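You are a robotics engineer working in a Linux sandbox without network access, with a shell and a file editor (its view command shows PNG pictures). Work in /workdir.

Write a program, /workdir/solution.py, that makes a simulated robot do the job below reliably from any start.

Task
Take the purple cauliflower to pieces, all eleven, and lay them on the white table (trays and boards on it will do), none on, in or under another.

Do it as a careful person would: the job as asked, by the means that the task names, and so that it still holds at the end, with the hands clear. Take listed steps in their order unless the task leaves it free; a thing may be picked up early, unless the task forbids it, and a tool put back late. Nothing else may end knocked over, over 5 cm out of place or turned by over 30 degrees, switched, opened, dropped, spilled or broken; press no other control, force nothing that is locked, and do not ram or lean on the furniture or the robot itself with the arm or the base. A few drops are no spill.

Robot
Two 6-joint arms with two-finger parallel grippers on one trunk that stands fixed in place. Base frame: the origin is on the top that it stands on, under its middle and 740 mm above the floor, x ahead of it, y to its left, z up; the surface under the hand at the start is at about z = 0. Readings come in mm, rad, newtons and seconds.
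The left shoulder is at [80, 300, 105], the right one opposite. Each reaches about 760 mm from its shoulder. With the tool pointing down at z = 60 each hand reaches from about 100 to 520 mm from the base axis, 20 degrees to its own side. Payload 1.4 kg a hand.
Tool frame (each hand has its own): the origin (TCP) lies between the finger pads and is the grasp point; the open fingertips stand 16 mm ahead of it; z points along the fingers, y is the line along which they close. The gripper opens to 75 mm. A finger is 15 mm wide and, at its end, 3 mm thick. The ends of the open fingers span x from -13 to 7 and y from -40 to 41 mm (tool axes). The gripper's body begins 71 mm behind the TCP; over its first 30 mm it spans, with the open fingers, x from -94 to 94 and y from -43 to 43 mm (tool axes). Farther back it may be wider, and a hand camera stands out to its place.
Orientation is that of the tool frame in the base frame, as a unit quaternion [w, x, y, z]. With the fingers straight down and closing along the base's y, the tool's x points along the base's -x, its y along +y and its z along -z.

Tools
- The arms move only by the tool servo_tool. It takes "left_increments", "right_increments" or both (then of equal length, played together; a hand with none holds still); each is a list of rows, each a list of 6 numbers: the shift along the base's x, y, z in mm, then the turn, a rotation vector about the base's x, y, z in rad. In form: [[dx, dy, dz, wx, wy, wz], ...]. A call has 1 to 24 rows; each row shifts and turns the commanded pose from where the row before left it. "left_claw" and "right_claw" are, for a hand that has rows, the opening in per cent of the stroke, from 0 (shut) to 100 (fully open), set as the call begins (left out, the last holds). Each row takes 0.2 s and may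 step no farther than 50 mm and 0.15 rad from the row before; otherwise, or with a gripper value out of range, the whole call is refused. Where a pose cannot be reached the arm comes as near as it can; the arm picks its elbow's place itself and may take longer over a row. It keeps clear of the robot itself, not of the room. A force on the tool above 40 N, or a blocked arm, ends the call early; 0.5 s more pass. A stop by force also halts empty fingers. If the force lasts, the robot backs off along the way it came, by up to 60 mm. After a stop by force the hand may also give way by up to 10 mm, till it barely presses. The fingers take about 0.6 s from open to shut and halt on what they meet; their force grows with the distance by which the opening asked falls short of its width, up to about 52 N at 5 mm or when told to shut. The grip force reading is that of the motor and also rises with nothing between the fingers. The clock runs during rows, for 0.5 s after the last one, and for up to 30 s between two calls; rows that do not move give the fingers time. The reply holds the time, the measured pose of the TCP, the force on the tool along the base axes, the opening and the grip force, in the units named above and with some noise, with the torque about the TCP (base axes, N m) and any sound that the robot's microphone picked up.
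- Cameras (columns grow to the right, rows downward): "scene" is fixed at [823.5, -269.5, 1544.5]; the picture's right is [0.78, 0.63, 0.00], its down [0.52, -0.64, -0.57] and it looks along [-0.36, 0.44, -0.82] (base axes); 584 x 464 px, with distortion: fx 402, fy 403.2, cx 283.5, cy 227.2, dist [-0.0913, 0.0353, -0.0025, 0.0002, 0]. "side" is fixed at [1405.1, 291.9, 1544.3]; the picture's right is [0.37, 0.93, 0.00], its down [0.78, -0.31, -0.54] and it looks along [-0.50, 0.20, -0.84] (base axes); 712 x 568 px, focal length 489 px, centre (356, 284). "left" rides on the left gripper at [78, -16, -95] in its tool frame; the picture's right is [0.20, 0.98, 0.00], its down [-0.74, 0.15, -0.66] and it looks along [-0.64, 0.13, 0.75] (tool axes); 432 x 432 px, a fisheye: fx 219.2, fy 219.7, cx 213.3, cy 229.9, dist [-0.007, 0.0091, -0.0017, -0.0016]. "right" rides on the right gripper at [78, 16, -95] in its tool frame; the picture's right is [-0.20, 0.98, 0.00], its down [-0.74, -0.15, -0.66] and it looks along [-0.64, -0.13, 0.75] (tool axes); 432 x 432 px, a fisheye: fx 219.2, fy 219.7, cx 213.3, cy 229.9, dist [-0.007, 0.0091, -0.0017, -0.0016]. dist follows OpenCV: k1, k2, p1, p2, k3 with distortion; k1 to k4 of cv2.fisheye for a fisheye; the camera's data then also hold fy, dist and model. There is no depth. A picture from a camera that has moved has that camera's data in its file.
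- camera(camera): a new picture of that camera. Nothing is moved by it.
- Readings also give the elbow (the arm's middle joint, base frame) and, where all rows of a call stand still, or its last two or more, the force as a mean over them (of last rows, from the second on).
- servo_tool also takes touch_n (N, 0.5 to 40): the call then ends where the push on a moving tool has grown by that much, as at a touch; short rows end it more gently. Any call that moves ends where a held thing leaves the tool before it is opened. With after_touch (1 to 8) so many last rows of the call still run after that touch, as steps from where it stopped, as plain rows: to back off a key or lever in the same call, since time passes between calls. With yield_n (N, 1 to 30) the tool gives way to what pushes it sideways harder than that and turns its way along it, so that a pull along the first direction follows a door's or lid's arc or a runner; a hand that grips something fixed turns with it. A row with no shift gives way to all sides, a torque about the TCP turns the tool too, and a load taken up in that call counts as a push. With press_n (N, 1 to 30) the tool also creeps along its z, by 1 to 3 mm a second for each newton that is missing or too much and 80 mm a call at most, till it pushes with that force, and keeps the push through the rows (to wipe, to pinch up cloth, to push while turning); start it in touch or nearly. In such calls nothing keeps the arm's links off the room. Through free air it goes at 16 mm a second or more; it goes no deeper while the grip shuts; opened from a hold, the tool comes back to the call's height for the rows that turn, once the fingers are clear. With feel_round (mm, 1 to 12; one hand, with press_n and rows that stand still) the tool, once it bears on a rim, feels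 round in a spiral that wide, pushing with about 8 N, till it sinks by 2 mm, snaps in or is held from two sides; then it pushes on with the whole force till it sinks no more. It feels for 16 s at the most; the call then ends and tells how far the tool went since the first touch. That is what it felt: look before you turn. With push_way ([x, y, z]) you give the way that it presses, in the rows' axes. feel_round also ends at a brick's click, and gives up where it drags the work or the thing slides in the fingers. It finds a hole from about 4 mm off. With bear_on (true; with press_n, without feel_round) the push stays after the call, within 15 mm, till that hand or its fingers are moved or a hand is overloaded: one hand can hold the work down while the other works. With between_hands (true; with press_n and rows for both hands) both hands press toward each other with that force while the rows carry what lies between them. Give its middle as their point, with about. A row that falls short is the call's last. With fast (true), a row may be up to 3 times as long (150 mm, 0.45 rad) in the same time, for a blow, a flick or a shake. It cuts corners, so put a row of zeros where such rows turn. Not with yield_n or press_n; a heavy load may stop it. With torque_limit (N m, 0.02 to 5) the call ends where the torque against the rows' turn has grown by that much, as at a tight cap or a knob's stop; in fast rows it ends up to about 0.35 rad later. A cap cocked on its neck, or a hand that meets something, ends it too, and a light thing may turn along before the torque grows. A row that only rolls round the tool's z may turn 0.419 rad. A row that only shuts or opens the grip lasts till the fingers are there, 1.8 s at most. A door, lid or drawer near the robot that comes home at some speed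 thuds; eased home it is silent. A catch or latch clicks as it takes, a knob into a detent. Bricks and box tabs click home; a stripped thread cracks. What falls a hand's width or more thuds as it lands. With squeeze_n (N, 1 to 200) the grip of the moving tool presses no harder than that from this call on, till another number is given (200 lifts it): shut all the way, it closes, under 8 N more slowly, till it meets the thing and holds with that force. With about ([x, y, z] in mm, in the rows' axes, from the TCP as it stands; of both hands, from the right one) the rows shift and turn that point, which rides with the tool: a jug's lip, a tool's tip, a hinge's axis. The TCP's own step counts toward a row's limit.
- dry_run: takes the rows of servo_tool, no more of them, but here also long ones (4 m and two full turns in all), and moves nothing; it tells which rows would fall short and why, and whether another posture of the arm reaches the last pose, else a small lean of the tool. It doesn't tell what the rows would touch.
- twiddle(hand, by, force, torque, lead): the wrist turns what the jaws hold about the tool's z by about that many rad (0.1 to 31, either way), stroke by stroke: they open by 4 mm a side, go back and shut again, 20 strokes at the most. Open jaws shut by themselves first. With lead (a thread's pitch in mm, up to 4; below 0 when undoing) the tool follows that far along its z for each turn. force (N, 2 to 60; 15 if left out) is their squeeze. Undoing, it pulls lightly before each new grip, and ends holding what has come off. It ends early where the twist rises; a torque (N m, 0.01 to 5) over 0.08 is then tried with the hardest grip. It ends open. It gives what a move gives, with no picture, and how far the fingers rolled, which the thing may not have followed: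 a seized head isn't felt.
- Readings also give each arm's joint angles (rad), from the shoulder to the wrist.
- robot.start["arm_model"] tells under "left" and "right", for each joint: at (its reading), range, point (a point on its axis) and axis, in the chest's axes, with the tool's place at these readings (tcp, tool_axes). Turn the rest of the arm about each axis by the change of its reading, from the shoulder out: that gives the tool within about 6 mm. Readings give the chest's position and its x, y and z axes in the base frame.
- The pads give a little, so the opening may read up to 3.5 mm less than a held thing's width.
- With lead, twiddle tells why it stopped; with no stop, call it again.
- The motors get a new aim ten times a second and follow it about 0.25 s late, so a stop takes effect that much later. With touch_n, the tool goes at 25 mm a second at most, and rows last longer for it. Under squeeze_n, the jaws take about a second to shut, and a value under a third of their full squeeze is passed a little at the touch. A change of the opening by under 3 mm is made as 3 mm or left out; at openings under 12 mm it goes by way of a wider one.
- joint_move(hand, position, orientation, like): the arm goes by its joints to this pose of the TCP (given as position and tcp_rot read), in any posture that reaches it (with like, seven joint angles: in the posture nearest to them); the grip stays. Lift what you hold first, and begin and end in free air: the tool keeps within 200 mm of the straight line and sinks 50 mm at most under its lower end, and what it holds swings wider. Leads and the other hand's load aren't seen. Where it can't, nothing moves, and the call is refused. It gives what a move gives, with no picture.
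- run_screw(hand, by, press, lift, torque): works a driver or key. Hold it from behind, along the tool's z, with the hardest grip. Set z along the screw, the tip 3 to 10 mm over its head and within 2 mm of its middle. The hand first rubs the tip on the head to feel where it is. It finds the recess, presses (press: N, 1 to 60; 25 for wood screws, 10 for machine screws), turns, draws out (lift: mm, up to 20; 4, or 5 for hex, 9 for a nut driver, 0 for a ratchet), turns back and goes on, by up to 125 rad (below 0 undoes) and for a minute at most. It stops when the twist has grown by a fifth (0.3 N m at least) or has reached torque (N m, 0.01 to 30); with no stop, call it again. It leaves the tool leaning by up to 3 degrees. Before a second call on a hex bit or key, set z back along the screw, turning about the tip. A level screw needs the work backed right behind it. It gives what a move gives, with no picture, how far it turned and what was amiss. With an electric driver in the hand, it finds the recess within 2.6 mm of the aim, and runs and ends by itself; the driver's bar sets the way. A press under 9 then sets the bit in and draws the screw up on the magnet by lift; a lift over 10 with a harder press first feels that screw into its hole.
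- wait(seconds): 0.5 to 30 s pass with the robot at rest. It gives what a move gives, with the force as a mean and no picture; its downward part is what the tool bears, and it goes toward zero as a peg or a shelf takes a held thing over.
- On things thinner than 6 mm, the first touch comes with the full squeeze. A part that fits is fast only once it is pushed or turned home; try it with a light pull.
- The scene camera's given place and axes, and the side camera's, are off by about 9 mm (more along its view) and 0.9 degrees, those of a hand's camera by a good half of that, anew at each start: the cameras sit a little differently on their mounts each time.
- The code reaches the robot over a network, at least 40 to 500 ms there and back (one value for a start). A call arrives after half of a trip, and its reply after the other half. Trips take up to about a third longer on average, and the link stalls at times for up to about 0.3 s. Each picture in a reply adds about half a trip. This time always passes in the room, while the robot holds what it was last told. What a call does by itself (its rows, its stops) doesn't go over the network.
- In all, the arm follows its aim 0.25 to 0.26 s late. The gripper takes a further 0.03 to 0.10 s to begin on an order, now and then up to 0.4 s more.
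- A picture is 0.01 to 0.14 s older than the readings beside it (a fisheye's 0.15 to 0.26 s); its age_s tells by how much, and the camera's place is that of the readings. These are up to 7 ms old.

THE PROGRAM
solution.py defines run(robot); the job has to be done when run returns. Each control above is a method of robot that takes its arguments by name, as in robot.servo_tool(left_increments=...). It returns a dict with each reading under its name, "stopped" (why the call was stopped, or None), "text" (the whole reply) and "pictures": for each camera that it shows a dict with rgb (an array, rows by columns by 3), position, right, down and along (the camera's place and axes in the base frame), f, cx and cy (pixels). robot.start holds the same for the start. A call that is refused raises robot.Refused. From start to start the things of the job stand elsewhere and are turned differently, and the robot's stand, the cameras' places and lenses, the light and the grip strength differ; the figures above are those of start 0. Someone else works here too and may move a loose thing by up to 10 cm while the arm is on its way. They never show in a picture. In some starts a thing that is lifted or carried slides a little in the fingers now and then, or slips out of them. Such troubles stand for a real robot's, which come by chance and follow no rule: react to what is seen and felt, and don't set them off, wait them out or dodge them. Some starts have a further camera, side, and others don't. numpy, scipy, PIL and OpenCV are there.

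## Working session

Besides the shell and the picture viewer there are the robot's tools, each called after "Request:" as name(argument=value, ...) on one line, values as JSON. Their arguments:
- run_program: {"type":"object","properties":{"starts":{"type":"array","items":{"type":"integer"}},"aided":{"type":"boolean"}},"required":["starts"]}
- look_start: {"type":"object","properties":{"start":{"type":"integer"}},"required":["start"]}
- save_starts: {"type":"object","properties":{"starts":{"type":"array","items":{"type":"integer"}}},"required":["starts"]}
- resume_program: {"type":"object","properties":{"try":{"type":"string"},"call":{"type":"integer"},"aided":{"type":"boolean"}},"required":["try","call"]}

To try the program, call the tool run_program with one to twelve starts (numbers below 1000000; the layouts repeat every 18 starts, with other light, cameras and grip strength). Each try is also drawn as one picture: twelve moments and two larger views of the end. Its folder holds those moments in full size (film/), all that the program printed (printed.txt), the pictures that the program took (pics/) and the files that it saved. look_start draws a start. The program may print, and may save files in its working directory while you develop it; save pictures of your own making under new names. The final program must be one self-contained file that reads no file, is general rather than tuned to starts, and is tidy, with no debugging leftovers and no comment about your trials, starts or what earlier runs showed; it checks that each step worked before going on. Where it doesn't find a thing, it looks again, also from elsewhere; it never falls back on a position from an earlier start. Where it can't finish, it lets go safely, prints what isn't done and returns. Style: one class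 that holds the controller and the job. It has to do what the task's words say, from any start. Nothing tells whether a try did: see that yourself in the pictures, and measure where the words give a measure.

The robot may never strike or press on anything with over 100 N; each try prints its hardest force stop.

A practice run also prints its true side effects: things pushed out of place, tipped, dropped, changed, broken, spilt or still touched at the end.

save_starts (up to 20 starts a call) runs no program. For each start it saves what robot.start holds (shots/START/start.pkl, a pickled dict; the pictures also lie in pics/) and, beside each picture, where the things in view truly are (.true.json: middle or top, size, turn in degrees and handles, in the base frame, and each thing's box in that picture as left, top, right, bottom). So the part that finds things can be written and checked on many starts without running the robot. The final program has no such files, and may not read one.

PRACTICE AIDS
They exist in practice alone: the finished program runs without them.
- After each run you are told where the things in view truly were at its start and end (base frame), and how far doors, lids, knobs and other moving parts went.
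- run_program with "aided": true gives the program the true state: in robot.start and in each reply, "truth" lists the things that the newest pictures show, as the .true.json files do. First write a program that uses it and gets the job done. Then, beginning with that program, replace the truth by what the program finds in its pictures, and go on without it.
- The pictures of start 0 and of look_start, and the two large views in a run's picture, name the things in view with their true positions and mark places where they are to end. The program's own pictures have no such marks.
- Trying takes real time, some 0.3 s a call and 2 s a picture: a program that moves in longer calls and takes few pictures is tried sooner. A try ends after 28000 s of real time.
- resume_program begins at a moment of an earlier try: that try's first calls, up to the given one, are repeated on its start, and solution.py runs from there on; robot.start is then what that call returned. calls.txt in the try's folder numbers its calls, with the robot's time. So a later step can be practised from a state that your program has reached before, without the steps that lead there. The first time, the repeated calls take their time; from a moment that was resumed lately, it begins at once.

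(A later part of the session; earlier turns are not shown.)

```bash
cd /workdir && cat src/job.py
```

```text
    # -- finding things on the table

    def patches(self, hand):
        """The place and the size of each purple thing that a hand sees lying on the table, the largest first."""
        view, camera = self.picture(hand)
        eye, found = camera[:3, 3], []
        loads = [apply(self.tool(each), self.load[each]) for each in HANDS if len(self.load[each])]
        for blob in blobs(view, 25):
            spot = at_height(view, camera, blob.mean(0), 30)
            carried = any(norm(np.cross(points - eye, unit(spot - eye)), axis=1).min() < 35 for points in loads)
            if not carried and 40 < spot[0] < 760 and abs(spot[1]) < 440 and norm(spot - eye) < 3 * (eye[2] - 30):
                found.append((spot, len(blob) * (norm(spot - eye) / view.focal[0]) ** 2))
        return sorted(found, key=lambda item: -item[1])

    def look_down(self, hand, target):
        """Takes an empty hand over a point of the table. Returns the patches that it sees."""
        self.travel(hand, self.eye_pose(hand, np.array([*target, 0.0]), 330), **{hand + '_claw': 100})
        return self.patches(hand)

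    def room_at(self, spots):
        """How far places on the table are from the nearest loose piece."""
        return cdist(np.atleast_2d(spots)[:, :2], self.laid + [[-999, 0]]).min(1)

    def room_by_head(self, spots):
        """How far places on the table are from the middle of the head, if that lies there."""
        middle = apply(self.head['left'], [20, -37, 0])[:2] if self.head and not self.carrier else [-999, 0]
        return norm(np.atleast_2d(spots)[:, :2] - middle, axis=1)

    def identify(self, hand, spot, side):
        """Looks closely at a purple thing. True if it is the head, whose pose is then noted."""
        self.travel(hand, self.eye_pose(hand, spot, 215, side))
        view, camera = self.picture(hand)
        near = [blob for blob in blobs(view, 150) if norm(at_height(view, camera, blob.mean(0), spot[2]) - spot) < 130]
        if not near:
            return False
        board = find_board(view, camera, spot) if 'D' in self.parts else None
        if board is not None:
            self.tray = board
            if (np.abs(apply(inv(board), at_height(view, camera, near[0].mean(0), 55))) - BOARD)[:2].max() > -30:
                board = None
        rests = [pose(BOARD * Z)] if board is not None else resting_poses(self.parts)
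        T, B, score = recognise(view, camera, near[0], self.parts, rests, board)
        if score < 0.5:
            return False
        self.head = dict.fromkeys(HANDS, camera @ T)
        if B is not None:
            self.board = dict.fromkeys(HANDS, camera @ B)
        self.calibrate(hand)
        return True

    def compare(self, hand):
        """Has the other hand look at the head that one hand has just seen."""
        other, earlier = OTHER[hand], self.sighting(hand)
        self.park(hand)
        spot = apply(self.head[other], [20, -30, 35])
        self.travel(other, self.eye_pose(other, spot, 215))
        if self.follow(other, (20, 0.12), count=True):
            self.calibrate(other, earlier)
        self.tray = self.board.get(other, self.tray)

    def search(self):
        """Looks over the table, from more and more places, until the head is recognised."""
        for target, side in (((300, 0), 0), ((450, 130), 0.7), ((450, -130), -0.7), ((230, 150), -0.7), ((230, -150), 0.7)):
            hand = HANDS[target[1] < 0]
            self.park(OTHER[hand])
            found = [spot for spot, size in self.look_down(hand, target) if size > 2600 or self.room_at(spot) > 60]
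            for spot in found[:2]:
                if norm(spot - self.arm[hand].points[0]) > 580:
                    self.park(hand)
                    hand = OTHER[hand]
                if self.attempt(self.identify, hand, spot, side) and self.head:
                    return None if self.pairs else self.compare(hand)
        raise Trouble('the head is not to be found')

    # -- taking hold

    def awkward(self, hand, head, grip, play=0.0):
        """How hard it is for an arm to come to a grip on a head that lies on the table, and to rock the tool there."""
        T = head @ grip.pose
        poses = [back(T, 60), pose(45 * Z) @ T] + [T @ about(TIP, [tilt * grip.side, rock, 0])
                                                   for tilt in (0, -play) for rock in (-play, play)]
        angles, margin = posture(self.arm[hand], np.array(poses))
        points = apply(np.array(poses[:3]), hand_points(grip.gap, self.nominal[hand][:3, 3]))
        top = min(apply(head, SHAPE.bodies[name].points)[:, 2].min() for name in self.parts)
        fingers = np.arange(points.shape[1]) < len(finger_points(0))
        room = min(points[:, fingers, 2].min() - top + 14, points[:, ~fingers, 2].min() - top, elbow_room(points).min(),
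                   elbow_room(forward(self.arm[hand], angles)[1][:, 2:]).min() - 30)
        return grip.fault + (max(0, 0.2 - margin.min()) / 0.06) ** 2 + (max(0, 14 - room) / 2) ** 2

    def choose(self, head, grips, play=0.0):
        """The cost, the hand and the grip that suit a lying head best."""
        return min(((self.awkward(hand, head, grip, play) + self.random.uniform(0, 0.1 + 0.5 * self.failures[grip.name]), hand, grip)
                    for hand in HANDS for grip in grips), key=lambda choice: choice[0])

    def approach(self, hand, grip, short=10):
        """Brings open fingers to just short of a grip on the head, looking on the way."""
        expected, parts = self.head[hand] @ grip.pose, self.parts
        self.travel(hand, self.nearest(hand, back(expected, (70 if self.carrier else 50) + short)), **{hand + '_claw': grip.gap / 0.75})
        face = grip.name == CORE
        if not self.follow(hand, (14, 0.1), face, count=True):
            raise Trouble('the head is not where it was')
        surprise = np.array(apart(expected, self.head[hand] @ grip.pose))
        if self.parts != parts or (surprise > [55, 0.35]).any():
            raise Trouble('the head is not as it was')
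        self.calibrate(hand)
        for distance in (25 + short, short):
            self.glide(hand, self.head[hand] @ pose(-distance * grip.way) @ grip.pose)
            self.follow(hand, (4, 0.04), face)
        self.settle(hand, self.head[hand] @ pose(-short * grip.way) @ grip.pose, 1.2)

    def brace(self, hands):
        """Notes how hands that have the head stand before they are loaded."""
        self.stance = {hand: SimpleNamespace(tool=self.tool(hand), head=self.head[hand], sag=self.sag(hand)) for hand in hands}

    def exert(self, worker, force, point, tools=None):
        """Has a hand exert a force at a point, both in the head's frame, and the other one, if it holds, bear it."""
        paths = {}
        for hand, stance in self.stance.items():
            poses = tools if tools and hand == worker else [stance.tool]
            push = stance.head[:3, :3] @ force * (1 if hand == worker else -1)
            aims = [self.loaded(hand, T, push, apply(inv(T) @ stance.head, point), stance.sag) for T in poses]
            paths[hand] = [between(self.aim[hand], aims[0], 0.5)] + aims
        return self.play(paths, 2)

    def work_in(self, hand, grip, force, rock=0.0, tilt=0.0):
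        """Pushes the finger that stands in a seam deeper, rocking it in the seam's plane and tilted against the floret."""
        stance, tip = self.stance[hand], TIP + grip.side * Y * (self.gap(hand) / 2 + 1.5)
        point = apply(inv(self.head[hand]) @ self.tool(hand), tip)
        axes = (stance.head @ grip.pose)[:3, :3] @ rot(tilt * grip.side * X)
        turns = [axes @ rot(rock * share * Y) for share in [0] + [1, 0, -1, 0] * 2 * (rock > 0)]
        way = grip.pose[:3, 2] if self.carrier else unit(grip.pose[:3, 2] * [0.4, 0.8, 1])
        self.exert(hand, force * way, point, [pose(apply(stance.head, point) - R @ tip, R) for R in turns])

    def touch(self, hand, grip):
        """Shuts a hand lightly on the head."""
        self.approach(hand, grip, 24 if grip.name == CORE else 10)
        self.brace([hand] + [self.carrier] * bool(self.carrier))
        self.glide(hand, self.head[hand] @ grip.pose, 4)
        if grip.push and self.carrier:
            self.work_in(hand, grip, 5)
        elif grip.push:
            for _ in range(4):
                before = self.tool(hand)
                self.line(hand, back(self.aim[hand], -3.5), 4)
                if (inv(before) @ self.tool(hand))[2, 3] < 1.5:
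                    break
        else:
            self.settle(hand, self.head[hand] @ grip.pose, 1.5)
        self.jaws(hand, 0, 8, squeeze_n=7)
        if self.gap(hand) < 12:
            raise Trouble('the fingers met nothing')

    def pry(self, hand, grip):
        """Wedges the finger that stands in a seam deeper and deeper, until a floret comes loose.

        Returns how far that has pushed the head along."""
        self.work_in(hand, grip, grip.push, rock=0.16)
        start, slid = inv(self.tool(hand)) @ self.head[hand], 0 * Z
        for force, tilt in ((12, 0.05), (12, 0.1), (13, 0.15), (14, 0.2), (16, 0.2), (18, 0.25), (20, 0.25))[:4 if self.carrier else 7]:
            if self.loose or self.gap(hand) < 12 or norm(slid) > 55:
                break
            if force > 14:
                self.work_in(hand, grip, 3, tilt=tilt)
                self.jaws(hand, self.gap(hand) + 8, 4)
            self.jaws(hand, 0, 5 if force > 14 else 1, squeeze_n=7)
            self.work_in(hand, grip, force, rock=0.18, tilt=tilt)
            slid = (apply(self.tool(hand) @ start, grip.tip) - apply(self.head[hand], grip.tip + 7 * Y)) * [1, 1, 0]
        self.exert(hand, 0 * Z, grip.tip, [self.head[hand] @ inv(self.stance[hand].head) @ self.tool(hand)])
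        return slid

    def take(self, hand, grip):
        """Shuts a hand firmly on a floret or on the core."""
        self.touch(hand, grip)
        if grip.name == 'B' and self.carrier:
            self.pry(hand, grip)
        elif grip.push:
            if grip.push > 5:
                self.work_in(hand, grip, grip.push, rock=0.14)
            self.jaws(hand, 0, 4, squeeze_n=17)
            self.work_in(hand, grip, 0)
        else:
            self.jaws(hand, 0, 4, squeeze_n=17)
        self.jaws(hand, 0, 6, squeeze_n=min(28, BRUISE - abs(grip.pose[2, 1]) * PULL / 2) if grip.name in FLORETS else 52)
        pulling = self.held == CORE and not self.loose
        if self.gap(hand) < (GRIPS[grip.name][-1] - self.failures[grip.name] if pulling else 12):
            raise Trouble('the grip is too shallow')

    def let_go(self, hand):
        """Opens a hand and draws it back, rocking it at first so that a finger in a seam drags nothing along."""
        self.jaws(hand, self.gap(hand) + 14, 4)
        self.load[hand] = np.empty((0, 3))
        self.play({hand: [back(self.aim[hand], 1.5 * i) @ about(TIP, 0.13 * np.sin(i * np.pi / 2) * Y) for i in range(1, 13)]})
        self.line(hand, back(self.aim[hand], 40), 12)

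    def points_on(self, hand, name):
        """Points on a part of the head, in a tool's frame."""
        return apply(inv(self.tool(hand)) @ self.head[hand], SHAPE.bodies[CORE if name == STEM else name].points)

    def raise_up(self, hand, name):
        """Lifts what a hand has taken of the lying head. True if the whole head came along, False if one floret did."""
        lying, board, parts, points = dict(self.head), self.board, self.parts, self.points_on(hand, name)
        self.carry(hand, name)
        self.line(hand, pose(45 * Z) @ self.aim[hand], 7)
        rise = self.head[hand][2, 3] - lying[hand][2, 3]
        if self.gap(hand) > 10:
            seen = self.follow(hand, (8, 0.1), guesses=[lying[hand]])
            came = apply(self.head[hand], root_of(name))[2] - apply(lying[hand], root_of(name))[2] > rise / 2
            if name == STEM or (came if seen else not self.loose):
                return True
        self.carry(None)
        self.head, self.board = lying, board
        if self.gap(hand) <= 10:
            raise Trouble('the fingers slid off')
        self.note_parts(parts.replace(name, ''))
        self.load[hand] = points
        return False

    # -- the first floret, which is pried off as the head lies

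    def turn_head(self):
        """Drags the head round to where an arm can pry at it better."""
        grips, choices = grips_on('D', self.parts, (0, -0.2, 0.2, -0.4, 0.4, -0.6, 0.6, -0.8, 0.8)), []
        middle = apply(self.head['left'], [20, -37, 0])
        centre = self.tray[:3, 3] if self.board else middle
        shift = (centre + np.clip([300, 0, 0] - centre, -28, 28) - middle) * [1, 1, 0]
        for angle in np.radians([*range(-120, 0, 20), *range(20, 121, 20)]):
            motions = [pose(share * shift) @ about(middle, share * angle * Z) for share in np.linspace(0, 1, 11)]
            after = min(self.choose(motions[-1] @ self.head['left'], grips[:6], 0.2)[0], 30)
            for hand, grip in itertools.product(HANDS, grips):
                during = max(self.awkward(hand, M @ self.head[hand], grip) for M in motions[::5]) - 0.7 * grip.fault
                choices.append((during + after + abs(angle), hand, grip, motions))
        _, hand, grip, motions = min(choices, key=lambda choice: choice[0])
        self.park(OTHER[hand])
        self.touch(hand, grip)
        self.work_in(hand, grip, 2)
        self.play({hand: [M @ self.aim[hand] for M in motions]}, 2)
        self.let_go(hand)
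        self.head = dict.fromkeys(HANDS, motions[-1] @ self.head[hand])
        if not self.follow(hand, (12, 0.15)):
            raise Trouble('the head is not where it should be')

    def pry_off(self):
        """Wedges a finger in beside the topmost floret until that comes loose, and lays it down."""
        cost, hand, grip = self.choose(self.head['left'], grips_on('D', self.parts)[:6], 0.2)
        if cost > 3 + 2 * self.failures['D']:
            self.failures['D'] += 1
            return self.turn_head()
        self.park(OTHER[hand])
        self.touch(hand, grip)
        self.head = dict.fromkeys(HANDS, pose(self.pry(hand, grip)) @ self.head[hand])
        self.jaws(hand, 0, 6, squeeze_n=12)
        if not self.raise_up(hand, 'D'):
            return self.lay(hand)
        self.loose = 0
        self.line(hand, pose(-45 * Z) @ self.aim[hand], 7, touch_n=8)
        self.carry(None)
        raise Trouble('the topmost floret is still fast')

    # -- the other florets, which one hand pulls off while the other holds the core

    def present(self, grips, pull=0, again=True):
        """Takes the head to where the free hand can best take one of some grips and pull there. Returns that grip."""
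        carrier, free = self.carrier, OTHER[self.carrier]
        self.head[free] = self.head[carrier]
        hold, faults = inv(self.head[carrier]) @ self.tool(carrier), []
        holding = apply(hold, hand_points(self.gap(carrier) + 8, self.nominal[carrier][:3, 3]))
        for grip in grips:
            coming = hand_points(grip.gap, self.nominal[free][:3, 3])
            room = min(cdist(apply(back(grip.pose, way), coming), holding).min() for way in (-grip.push, 15, 40))
            faults.append(grip.fault + (max(0, 16 - room) / 4) ** 2 + self.random.uniform(0, self.failures[grip.name]))
        T, pick, _ = stage([self.arm[carrier], self.arm[free]], hold, np.array([grip.pose for grip in grips]), np.array(faults),
                           root_of(grips[0].name), pull, Z if self.held == CORE else 25 * self.head[carrier][2, :3], self.random,
                           self.angles(carrier))
        goal = self.nearest(carrier, T @ hold)
        if self.clearance(carrier, posture(self.arm[carrier], goal)[0], self.others(carrier)) < 15:
            self.park(free)
        self.travel(carrier, goal)
        self.line(carrier, shifted(self.aim[carrier], self.tool(carrier), goal), 8)
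        if self.held != CORE:
            swung = [self.tool(carrier) @ about(TIP, angle * Y) @ inv(self.tool(carrier)) for angle in (-0.5, -0.25, 0.25, 0.5)]
            if not self.follow(carrier, (8, 0.15)):
                self.follow(carrier, (8, 0.15), guesses=[swing @ self.head[carrier] for swing in swung])
            if again and apart(self.head[carrier], T)[1] > 0.15:
                return self.present(grips, pull, False)
        self.head[free] = self.head[carrier]
        return grips[pick]

    def pick_up(self, name):
        """Lifts the head by the floret that is next, or else by its stem."""
        cost, hand, grip = self.choose(self.head['left'], grips_on(name, self.parts) + stem_grips(self.parts))
        if cost > 40:
            raise Trouble('the head is out of reach')
        self.park(OTHER[hand])
        self.take(hand, grip)
        if not self.raise_up(hand, grip.name):
            self.lay(hand)

    def holds_well(self, hand, leeway=1.0):
        """Whether a hand is seen and felt to have the core as it should."""
        seen = self.follow(hand, (5, 0.12), face=True)
        off = inv(self.hold.pose) @ inv(self.head[hand]) @ self.tool(hand)
        off = np.r_[self.gap(hand) - 36.8, apply(off, TIP) - TIP, rotvec(off)]
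        return seen and (np.abs(off) < leeway * np.array([2.2, 4.5, 9, 4, 0.16, 0.18, 0.14])).all()

    def secure(self, hand):
        """Renews the hold on the core until it is sound; the other hand has the head meanwhile."""
        for _ in range(2):
            if self.loose or self.gap(OTHER[hand]) < 12:
                break
            self.hold = core_grip(hand, self.parts)
            self.jaws(hand, 50, 4)
            for _ in range(2):
                self.follow(hand, (4, 0.08), face=True)
                self.settle(hand, self.head[hand] @ self.hold.pose, 1.5)
            self.jaws(hand, 0, 7, squeeze_n=10)
            self.jaws(hand, 0, 5, squeeze_n=52)
            if self.holds_well(hand):
                break
        if not 30 < self.gap(hand) < 43:
            raise Trouble('the hold on the core is not sound')
        self.carry(hand, CORE)

    def hand_over(self):
        """Has the free hand take the core, and the other one let go."""
        giver, hand = self.carrier, OTHER[self.carrier]
        self.hold = core_grip(hand, self.parts)
        self.take(hand, self.present([self.hold]))
        if not self.holds_well(hand):
            self.secure(hand)
        if self.loose and self.held in FLORETS:
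            name = self.held
            self.carry(hand, CORE)
            return self.pull_off(giver, name)
        self.carry(hand, CORE)
        self.let_go(giver)

    def pull(self, worker, name):
        """Pulls the hands apart along the head's z, harder and harder. True if a floret has come away."""
        self.brace(HANDS)
        root, grip = root_of(name), inv(self.head[worker]) @ self.tool(worker)
        roots = {hand: apply(inv(stance.tool) @ stance.head, root) for hand, stance in self.stance.items()}
        out = unit((root - HEART) * [1, 1, 0])

        def parted():
            return norm(apply(inv(self.head[worker]) @ self.tool(worker) @ inv(grip), root) - root)

        def wiggle(force):
            turns = [self.stance[worker].head @ about(root, 0.15 * way) @ grip for way in (Z, -Z, X, -X, Y, -Y, 0 * Z)]
            return self.exert(worker, force * (Z + 0.3 * out), root, turns)

        loose = 0
        for force, aside in [(force, 0) for force in (8, 14, 17, 19, 21, 23, 25, PULL)] + [(PULL - 2, way) for way in (0.3, -0.3)]:
            for hand, stance in self.stance.items():
                given = pose(apply(self.tool(hand), roots[hand]) - apply(stance.head, root))
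                stance.tool, stance.head = given @ stance.tool, given @ stance.head
            free = self.exert(worker, force * (Z + (aside + 0.3 * (name == 'E')) * out), root)
            for light in (10, 14) if self.loose > loose else ():
                free = free and (parted() > 40 or wiggle(light))
            loose = self.loose
            if not free:
                self.play({worker: [self.aim[worker]]}, 3)
            if not free or parted() > 40 or min(map(self.gap, HANDS)) < 8:
                break
        if parted() > (40 if self.loose else 110):
            return True
        if free:
            self.exert(worker, 0 * Z, root)
        return False

    def pull_off(self, worker, name):
        """Pulls off the floret that a hand has taken, and lays it down."""
        holder = OTHER[worker]
        points, head = self.points_on(worker, name), inv(self.tool(worker)) @ self.head[worker]
        parted = self.pull(worker, name)
        if self.gap(worker) < 8:
            raise Trouble('the floret slipped out of the fingers')
        if self.gap(holder) < 15:
            self.head = dict.fromkeys(HANDS, self.tool(worker) @ head)
            self.carry(worker, name)
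            if not self.loose or (not self.doubt and self.follow(worker, (8, 0.1))):
                raise Trouble('the core slipped out of the fingers')
            self.carry(None)
            self.head = {}
        elif not parted:
            raise Trouble('the floret does not come off')
        self.note_parts(self.parts.replace(name, ''))
        self.load[worker] = points
        self.carry(self.carrier, self.held)
        self.doubt |= self.loose > 0 or self.parts == CORE
        self.lay(worker)

    def inspect(self):
        """Has the free hand look which florets the held head still has."""
        free = OTHER[self.carrier]
        self.holds_well(self.carrier)
        lookout = self.present(lookouts(self.nominal[free]))
        self.travel(free, self.nearest(free, self.head[free] @ lookout.pose), **{free + '_claw': 100})
        self.follow(free, (14, 0.1), count=True)
        self.doubt = False

    def pick_off(self, name):
        """Takes a floret off the head that is held by its core."""
        holder, worker = self.carrier, OTHER[self.carrier]
        sound = self.holds_well(holder, 1.8) and self.failures[name] % 3 < 2
        sound &= GRIPS[name][4] > 0 or self.hold.depth == core_grip(holder, self.parts).depth
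        self.take(worker, self.present(grips_on(name, self.parts), PULL))
        if not sound and not self.loose:
            self.carry(worker, name)
            self.secure(holder)
        self.pull_off(worker, name)

    # -- laying down

    def free_place(self, hand):
        """A pose of the tool in which what it holds rests on the table or the board, apart from all else."""
        arm, others, points = self.arm[hand], self.others(hand), self.load[hand]
        spots = self.random.uniform([150, -260], [590, 260], (2500, 2))
        edge = (np.abs(apply(inv(self.tray), np.c_[spots, np.zeros(len(spots))])) - BOARD)[:, :2].max(1)
        out = unit(np.c_[spots - arm.points[0][:2], np.zeros(len(spots))])
        lean = self.random.uniform(0.1, 0.6, (len(spots), 1))
        R = frame(np.sin(lean) * out - np.cos(lean) * Z, np.cross(out, Z) * self.random.choice([-1, 1], (len(spots), 1)))
        T = pose(np.c_[spots - (R @ points.mean(0))[:, :2], BOARD[2] * (edge < 0) - (points @ R[:, 2].T).min(0)], R)
        angles, margin = posture(arm, T)
        room = self.room_at(spots) - 25 * (np.ptp(points, axis=0).max() > 75)
        room = np.minimum(room, self.room_by_head(spots) - 70)
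        cost = ((np.maximum(0, 110 - room) / 15) ** 2 + (np.maximum(0, 45 - np.abs(edge)) / 20) ** 2 + (edge < 0)
                + (np.maximum(0, 0.25 - np.minimum(margin, posture(arm, pose(70 * Z) @ T)[1])) / 0.05) ** 2
                + room.clip(0, 200) / 100 + norm(spots - [450, 1.2 * arm.points[0][1]], axis=1) / 200
                + 0.2 * np.abs(angles - self.angles(hand))[:, 5] - lean[:, 0])
        for i in np.argsort(cost)[:400]:
            if min(self.clearance(hand, posture(arm, P)[0], others, floor=-99) for P in (T[i], pose(70 * Z) @ T[i])) > 25:
                return T[i]
        raise Trouble('no free place on the table')

    def lay(self, hand):
        """Lays what a hand holds on a free place."""
        for _ in range(3):
            place = self.free_place(hand)
            self.travel(hand, pose(70 * Z) @ place)
            strays = [spot[:2] for spot, _ in self.patches(hand) if self.room_at(spot) > 45 and self.room_by_head(spot) > 90]
            self.laid += strays
            if cdist(strays + [[-999, 0]], [apply(place, self.load[hand].mean(0))[:2]]).min() > 75:
                break
        self.glide(hand, pose(25 * Z) @ place)
        for _ in range(2):
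            if self.tool(hand)[2, 3] > place[2, 3] + 6:
                self.line(hand, shifted(self.aim[hand], self.tool(hand), pose(-6 * Z) @ place), 5, touch_n=6)
        self.laid.append(apply(self.tool(hand), self.load[hand].mean(0))[:2])
        self.jaws(hand, self.gap(hand) + 30, 4)
        self.load[hand] = np.empty((0, 3))
        self.line(hand, pose(30 * Z) @ back(self.aim[hand], 45), 15)

    # -- the job

    def recover(self):
        """After a step that failed, finds out what the hands still have and frees the empty ones."""
        self.doubt = True
        if self.carrier and self.gap(self.carrier) < 8:
            self.carry(None)
        for hand in HANDS:
            if hand != self.carrier and (self.gap(hand) < 8 or not len(self.load[hand])) and self.gap(hand) < 73:
                self.let_go(hand)
                self.park(hand)
        if not self.carrier:
            self.head = {}

    def unload(self):
        """Has the hand that carries the head, or what is left of it, take it for a piece to lay down."""
        hand, points = self.carrier, self.load[self.carrier]
        self.park(OTHER[hand])
        self.carry(None)
        self.head, self.load[hand] = {}, points

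    def step(self, name):
        """Does what is next on the way to having a part lie loose on the table."""
        laden = [hand for hand in HANDS if hand != self.carrier and len(self.load[hand])]
        if laden:
            self.lay(laden[0])
        elif self.held == CORE and self.doubt:
            self.inspect()
        elif name == CORE:
            self.unload()
        elif not self.head:
            self.search()
        elif self.held == CORE:
            self.pick_off(name)
        elif self.carrier:
            self.hand_over()
        elif name == 'D':
            self.pry_off()
        else:
            self.pick_up(name)

    @staticmethod
    def attempt(action, *arguments):
        """Does something. False if it ran into trouble."""
        try:
            action(*arguments)
            return True
        except Trouble as trouble:
            print('Trouble:', trouble)
            return False

    def work(self):
        """Takes the florets off one by one, then lays the core down. One that fails again and again ends the job."""
        while self.failures[CORE] < TRIES:
            name = next((name for name in GRIPS if name in self.parts), CORE)
            name = name if self.failures[name] < TRIES else CORE
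            if name == CORE and not any(map(len, self.load.values())):
                break
            if not self.attempt(self.step, name):
                self.failures[name] += 1
                self.attempt(self.recover)
        for hand in HANDS:
            self.attempt(self.park, hand)
        if self.parts != CORE:
            print(f'Not done: {len(self.parts) - 1} florets are still on the core.')
```

```bash
cd /workdir && cat src/head.py src/grips.py src/stage.py src/run.py; sed -n 1,99p src/tables.py | cut -c1-170 | grep -v "^    '[A-K]': \[\[" | head -70
```

```text
"""Takes the purple cauliflower to pieces and lays them apart on the table."""
import functools
import itertools
from types import SimpleNamespace

import cv2
import numpy as np
from scipy import ndimage
from scipy.optimize import least_squares
from scipy.spatial import ConvexHull, cKDTree
from scipy.spatial.distance import cdist
from scipy.spatial.transform import Rotation



# ---------------------------------------------------------------- grips, in the head's frame

# A floret comes off along z, so they are taken from the top down. For each: where the tip of the finger on its lower
# side goes, the way that the fingers point, the way to the other finger, the opening to come with, the force with
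# which that tip is worked into a seam, and the least opening of a grip that goes deep enough to hold.
GRIPS = dict(
    D=([26, -43, 70], [-0.15, 0.2, -0.96], [-0.12, 1, 0], 49, 10, 12),
    G=([-23, -15, 68], [0.24, 0.25, -0.94], [0.96, 0, 0.25], 39, 12, 19),
    B=([75, -13, 36], [-0.72, 0.23, -0.66], [-0.68, -0.05, 0.73], 50, 12, 22),
    I=([-36, -18, 19], [0.42, 0.25, -0.88], [0.9, 0.03, 0.43], 42, 5, 19),
    J=([-18.5, -35.5, -10], [0.75, 0.66, 0], Z, 64, 0, 25),
    H=([-5.5, -43.5, -9], [0.5, 0.87, 0], Z, 68, 0, 30),
    E=([-5, -54, 39], [-0.36, 0.68, -0.64], [0.78, 0.59, 0.19], 58, 0, 12),
    F=([19.5, -47, -10], [0.02, 1, 0], Z, 58, 0, 23),
    C=([43, -35, -10], [-0.52, 0.85, 0], Z, 58, 0, 24),
    A=([56.5, -12, -10], [-0.97, 0.24, 0], Z, 52, 0, 19))
TAPER = 0.35  # rad from a tool's z to the middle line of its fingers


def both_rolls(middle, axes, lean=0.0, **rest):
    """The two grips that have their fingertips on either side of a point; side tells which finger is the lower one."""
    rolls = axes @ rot(-lean * Y), axes @ FLIP[:3, :3] @ rot(-lean * Y)
    return [SimpleNamespace(pose=pose(middle - R @ TIP, R), way=axes[:, 2], side=side, **rest) for side, R in zip((-1, 1), rolls)]


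def grips_on(name, parts, swings=(0, -0.2, 0.2, -0.4, 0.4)):
    """Ways to take a floret, each with a measure of its faults."""
    tip, z, y, gap, push, _ = GRIPS[name]
    axes, grips = frame(z, y), []
    pivot = tip + axes @ [0, gap / 2 + 1.5, -10 * (push == 0)]
    for swing in swings:
        R = axes @ rot(swing * Y)
        grips += both_rolls(pivot + R[:, 2] * 10 * (push == 0), R, TAPER * (y is Z), name=name, tip=np.array(tip, float), gap=gap,
                            push=push, fault=(swing / 0.3) ** 2)
    dome = np.isin(SHAPE.owner, list(parts))
    for grip in grips:
        in_view = dot(unit(apply(grip.pose, [78, 0, -140]) - SHAPE.cells[dome]), SHAPE.normals[dome]).clip(0).sum()
        grip.fault += (max(0, 350 - in_view) / 90) ** 2
        fingers = apply(grip.pose, np.vstack([finger_points(gap - 18, 5) - margin * X for margin in (0, 4)]))
        for other in set(parts) - {name, CORE} if not push else ():
            grip.fault += (max(0, 6 - distance_to(SHAPE.bodies[other], fingers).min()) / 2) ** 2
    return grips[::2] if name == 'J' and 'H' in parts else grips  # rolled the other way, a finger would catch on H


def stem_grips(parts):
    """Ways to take the stem, with one pad on a cut face and the broad side of the fingers away from the florets."""
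    grips = []
    for closing, aside in ((-Y, Z), (Z, -Y)):
        for lean in np.radians(np.arange(-90, 91, 15)):
            z = np.cos(lean) * X - np.sin(lean) * aside
            middle = (-41 if set(parts) & set('IJ') else -36) * X + 11.5 * closing + 5.5 * aside + 4 * z
            grips += both_rolls(middle, frame(z, closing), name=STEM, gap=42, push=0, fault=5 + lean ** 2)
    return [grip for grip in grips if grip.pose[0, 0] > -0.1]


def core_grip(hand, parts):
    """How a hand holds the core: from the upright cut face, between its underside and the seat of floret D.

    While B is there, that seat is too narrow for more than the end of a finger."""
    depth = 15 if 'B' in parts else 19
    return both_rolls([16.5, -depth, 17.5], frame(-Y, Z), 0.3, name=CORE, gap=58, push=0, fault=0, depth=depth)[hand == 'left']


def lookouts(mount):
    """Poses of a hand, in the form of grips, in which its camera faces the dome."""
    along = -direction(78, 38)
    cameras = [pose(HEART - 215 * along, frame(along, rot(roll * along) @ X) @ rot(-0.3 * X)) for roll in np.arange(0, 6.2, 0.52)]
    return [SimpleNamespace(pose=camera @ inv(mount), name=CORE, gap=75, push=0, fault=0) for camera in cameras]


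def root_of(name):
    return HEART + ROOT * SHAPE.axis.get(name, 0)


def resting_poses(parts):
    """The ways in which what is left of the head may lie on a level top, the steadiest first."""
    points = np.vstack([SHAPE.bodies[name].points for name in parts])
    middle = np.average([SHAPE.bodies[name].middle for name in parts], 0, [1 + 1.5 * (name == CORE) for name in parts])
    ways = np.vstack([-Z, Y, SPHERE])
    height = ((points - middle) @ ways.T).max(0)
    steady = height < np.where(ways @ ways.T > 0.94, height, 999).min(1) + 1.5
    downs = [0, 1]
    for i in np.argsort(height):
        if steady[i] and (ways[downs] @ ways[i]).max() < 0.92:
            downs.append(i)
    return [pose((height[i] + middle @ ways[i]) * Z, frame(-ways[i], np.cross(ways[i], [1, 0, 0.01])).T) for i in downs]


# ---------------------------------------------------------------- where the two hands work together

PULL = 27  # N; no floret is pulled harder
BRUISE = 35.5  # N; nor does a finger press harder on one
LAG = 0.43  # rad; an arm counts as blocked when a joint is much farther than this from its aim
KNUCKLES = np.array([(0, 0, 16), (-90, -50, -70), (-90, 50, -70), (10, -55, -70), (10, 55, -70), (100, 0, -105),
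                     (-80, 0, -205), (-10, 0, -205), (-45, -36, -205), (-45, 36, -205)], float)


def strain_cost(arm, T, point, force):
    """How awkward it is for an arm to reach tool poses and to pull there; also the middle line of the arm."""
    angles, margin = posture(arm, T)
    bent = angles + strain(arm, angles, point, force)
    (_, joints, _), (sprung, sprung_joints, _) = forward(arm, angles), forward(arm, bent)
    away, away_margin = posture(arm, back(T, 70))
    margin = np.min([margin, away_margin, np.minimum(bent - arm.limits[0], arm.limits[1] - bent).min(1)], 0)
    points = np.concatenate([apply(T, KNUCKLES), apply(sprung, KNUCKLES), apply(sprung, [[0, 0, 70]])], 1)
    links = np.concatenate([joints[:, 2:], sprung_joints[:, 2:], forward(arm, away)[1][:, 2:]], 1)
    room = np.min([points[..., 2].min(1) - 80, links[..., 2].min(1) - 110, elbow_room(points) - 30, elbow_room(links) - 60], 0)
    jump = norm(sprung[:, :3, 3] - T[:, :3, 3], axis=1)
    cost = (np.maximum(0, 0.2 - margin) / 0.06) ** 2 + (np.maximum(0, -room) / 8) ** 2 + jump / 60
    cost += (np.maximum(0, np.maximum(np.abs(bent - angles).max(1), 0.8 * norm(bent - angles, axis=1)) - LAG) / 0.04) ** 2
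    return cost, angles, np.concatenate([joints[:, 2:], (joints[:, 2:3] + joints[:, 3:4]) / 2], 1)


def stage(arms, hold, grips, faults, point, pull, up, random, near):
    """A pose of the head in which one arm, near to a posture, can hold it and the other can pull along its z at a point.

    The longer up is, the more is it kept upright. Returns the pose, the number of the grip that the other arm takes, and the cost."""
    count, brood = 20000, 4000
    T = pose(random.uniform([220, -120, 120], [500, 120, 380], (count, 3)), Rotation.random(count, random).as_matrix())
    picks = random.integers(len(grips), size=count)
    for spread in np.geomspace(0.5, 0.03, 10):
        force, heart = pull * T[:, :3, 2], apply(T, point)
        fits = strain_cost(arms[0], T @ hold, heart, -force), strain_cost(arms[1], T @ grips[picks], heart, force)
        room = norm(fits[0][2][:, :, None] - fits[1][2][:, None], axis=3).min((1, 2))
        cost = fits[0][0] + fits[1][0] + faults[picks] + (np.maximum(0, 130 - room) / 10) ** 2 + heart[:, 2] / 150
        cost += (heart[:, 1] / 150) ** 2 + (norm(up) - T[:, 2, :3] @ up) ** 2 + 0.15 * norm(fits[0][1] - near, axis=1)
        best = np.argsort(cost)[:int(900 * spread)]
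        result = T[best[0]], picks[best[0]], cost[best[0]]
        parents = np.resize(best, brood)
        T, picks, size = T[parents], picks[parents], spread * (np.arange(brood) >= len(best))[:, None]
        T = pose(T[:, :3, 3] + 100 * size * random.normal(size=(brood, 3)), rot(size * random.normal(size=(brood, 3))) @ T[:, :3, :3])
        picks = np.where(random.random(brood) < 0.5 * size[:, 0], random.integers(len(grips), size=brood), picks)
    return result


def run(robot):
    Cook(robot).work()
# The cauliflower's dome by direction from its heart. Columns run from the tip (0 degrees) to the stem (144 degrees),
# rows from the upright cut face to the one that it lies on.
# Its radius in mm, two digits for every 3 degrees:
RADIUS = """
76717071737374767570687275788082818082807879818281818283828585858282817976737975676561595755535151
76717071747474777672707377798283828283817980838584838486868584838384838280747476716865605755535151
76717171747475777774727479808283838484827981858686868686868584838585848482757577767269656057535351
76717171757575777775737680818283848484827982858686868686858483838585848482767577777571696560585651
76717173757576777775747781818283848483827981848585868686868482818484848381767677777472706861585651
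76717174767676787875747781818283848382817979838485868686868582828484848381767677767372706860545251
76717275767676787875747780818283838383828078818486878786868482848585858281787677757372706860535251
76717276767677787876747679808183838384848278798487878786858283858586858381807677757271696761575651
76717376777677787876757578808183838384858379798286878684838184858585858381807777757471696661605651
76717376777676787877757578808183838385858379787983848382818184848484848280797576767573706562605651
76717376777676787978767577808183838384848279787981828081818386858484848281787575767673696561565551
76717475777676798079777576798184848483828079798083848384848485858585848281787676767573696561595651
76717475777676798079787675778184848381807980828486878786868483838484848280777676747371676461615651
76717475777676787980797674768083838179787983848587888787878683828283838279757574737067666461605651
76727474767676787979787674747780807977788183848687878787878785808081818076737372716865646259575651
76727474767676787979787673747677787877778182848687878686868684797778787876737272706764636258565551
76737474767676787878777572737577798179777982848586868585858482797879808078747376757165656359575651
76737474767676787878777573747779828382797882858686858484838181818182838380777577777369656462595651
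76747474767676777879777574787980838483817880858687868484828183848283838381777576767472666463605651
76757475777677787879777575808081828484848179828586858383818284858483828180787575757472686362615651
76757475777677787878767577818180828384848379808284838182828385858483828180787474757471696562615651
76757476777577787778767578818281818284858480798384838485848384848383828180787475757471686663595651
76757477777475787777757578828381818284848481828585848586858383848382818179777475757471686663605651
76767577777274777777757478828282828283848280838685858585868583848383828078767576767370686664615651
76767577777274777776757478818283848382817979828586868686868583838383828077767576757371686564615651
76767577777374767776747478818283858482807879828486878787868583818383828177757576767472696563605651
76767577767473747675737378808284858582807879828486878787868582818283838278747475767573706663585651
76767576757372727574737377798384858483807979848586868787868683808283838179757475767472686463605551
76767676747272707473727378798183848383807979848585858586878784808082828079777373727268635960585451
76767676747271697372727378798081828283827978838584848486878581798081817978747272687163595756565351
76767676747270697272727278797978808182827978828183828284868580797980817976747171676761595757565351
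"""
# Its shade from dark (0) to light (9), a digit for every 1.5 degrees; a dot where it is not purple:
SHADE = """
............................5....................................6..............................
...............6...........557......77..................667..7424678656544476...................
..............567.....55...6677..6677797334456667545666677686742456555665436665.5...............
.............55677..34556.555646435565662345764654555667776565236676456754235775555.............
.............45767763456773464655556666633467657566675556756752577565666642258975555466.........
............545867752456753576766567667622454667767645676547643566566776643258977654456555......
........7..55457688424455466877445676886125746676654567666687545676567766532678556556555555.....
.......6776555567994244556775333456888862266688555666666556764467765667765226876565566555555....
......4677555565798424566875245465677776335778846655567556543247777787765432688756556665555.....
......4676555566787424567773356676776787535568756645674466752146543467776433468876756676666.....
......4676556467787424567774466767766766644578447667754677863254544444675433568766766466665.....
.....54676656567896524556774566766563245533654345456545777753566676665355433586556777556655.....
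.....44676756567886524565775556755762467632435467656655667633555666666456543586436777666665.....
....554666755566566533566865556856835666642334677566676777524666755567666543477535677566665.....
....554566755554577541556965555765635756652135677667667866336766666565577653467544445656665.....
....664566653333577552545864545776546767774355677567777775246766666666668754476446543456665.....
...76645676413346885524347645556664575788753665677788878643677766677765777544674567644456554....
...66645666414456875623457734667764555778764765787777766634666656766755778643675666555545555....
...66645667425566775632456854577753766888862564666677766623544556656654666643577776456544566....
...67645567425666765743357843466444667888741232344554246325566556755565654422456776554544576....
..667645567535756876753357833455454577887633321222321133224587665665556775533567786765564576....
..567645567535746876774358734455656666777523532453432255433587666677656675434777765676655667....
..56664566754564678677435744556777775788743664356556556654447665777776677543577688656665555.....
..56654576754664678678525744666778876777434565556567656876445765767666667544787578666556655.....
..56654576744554778778525645666777877873135775557677766777534666876766866546886587675566665.....
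..56654477644554777767754445676778868751256856657777765766543566676877776447986677666876665.....
..66654476654454666876875445677778867623377956567776665567654456678777666448877766567876665.....
..666545866544556568778743556667777663145787555676567756667654445577776664487787655677665543....
..666645856544656567879843556667868631255785466666667656677765334456777542145666554465444432....
..666645757535655567868853357666556520366774566677676645667765422235675431002443343232234434....
..566645657634545566867752024322235410367853567567677646777765322234433442015553332222455544....
..566655658634544566766731122112335652366753466567666556777654454454444564136765444325665546....
```

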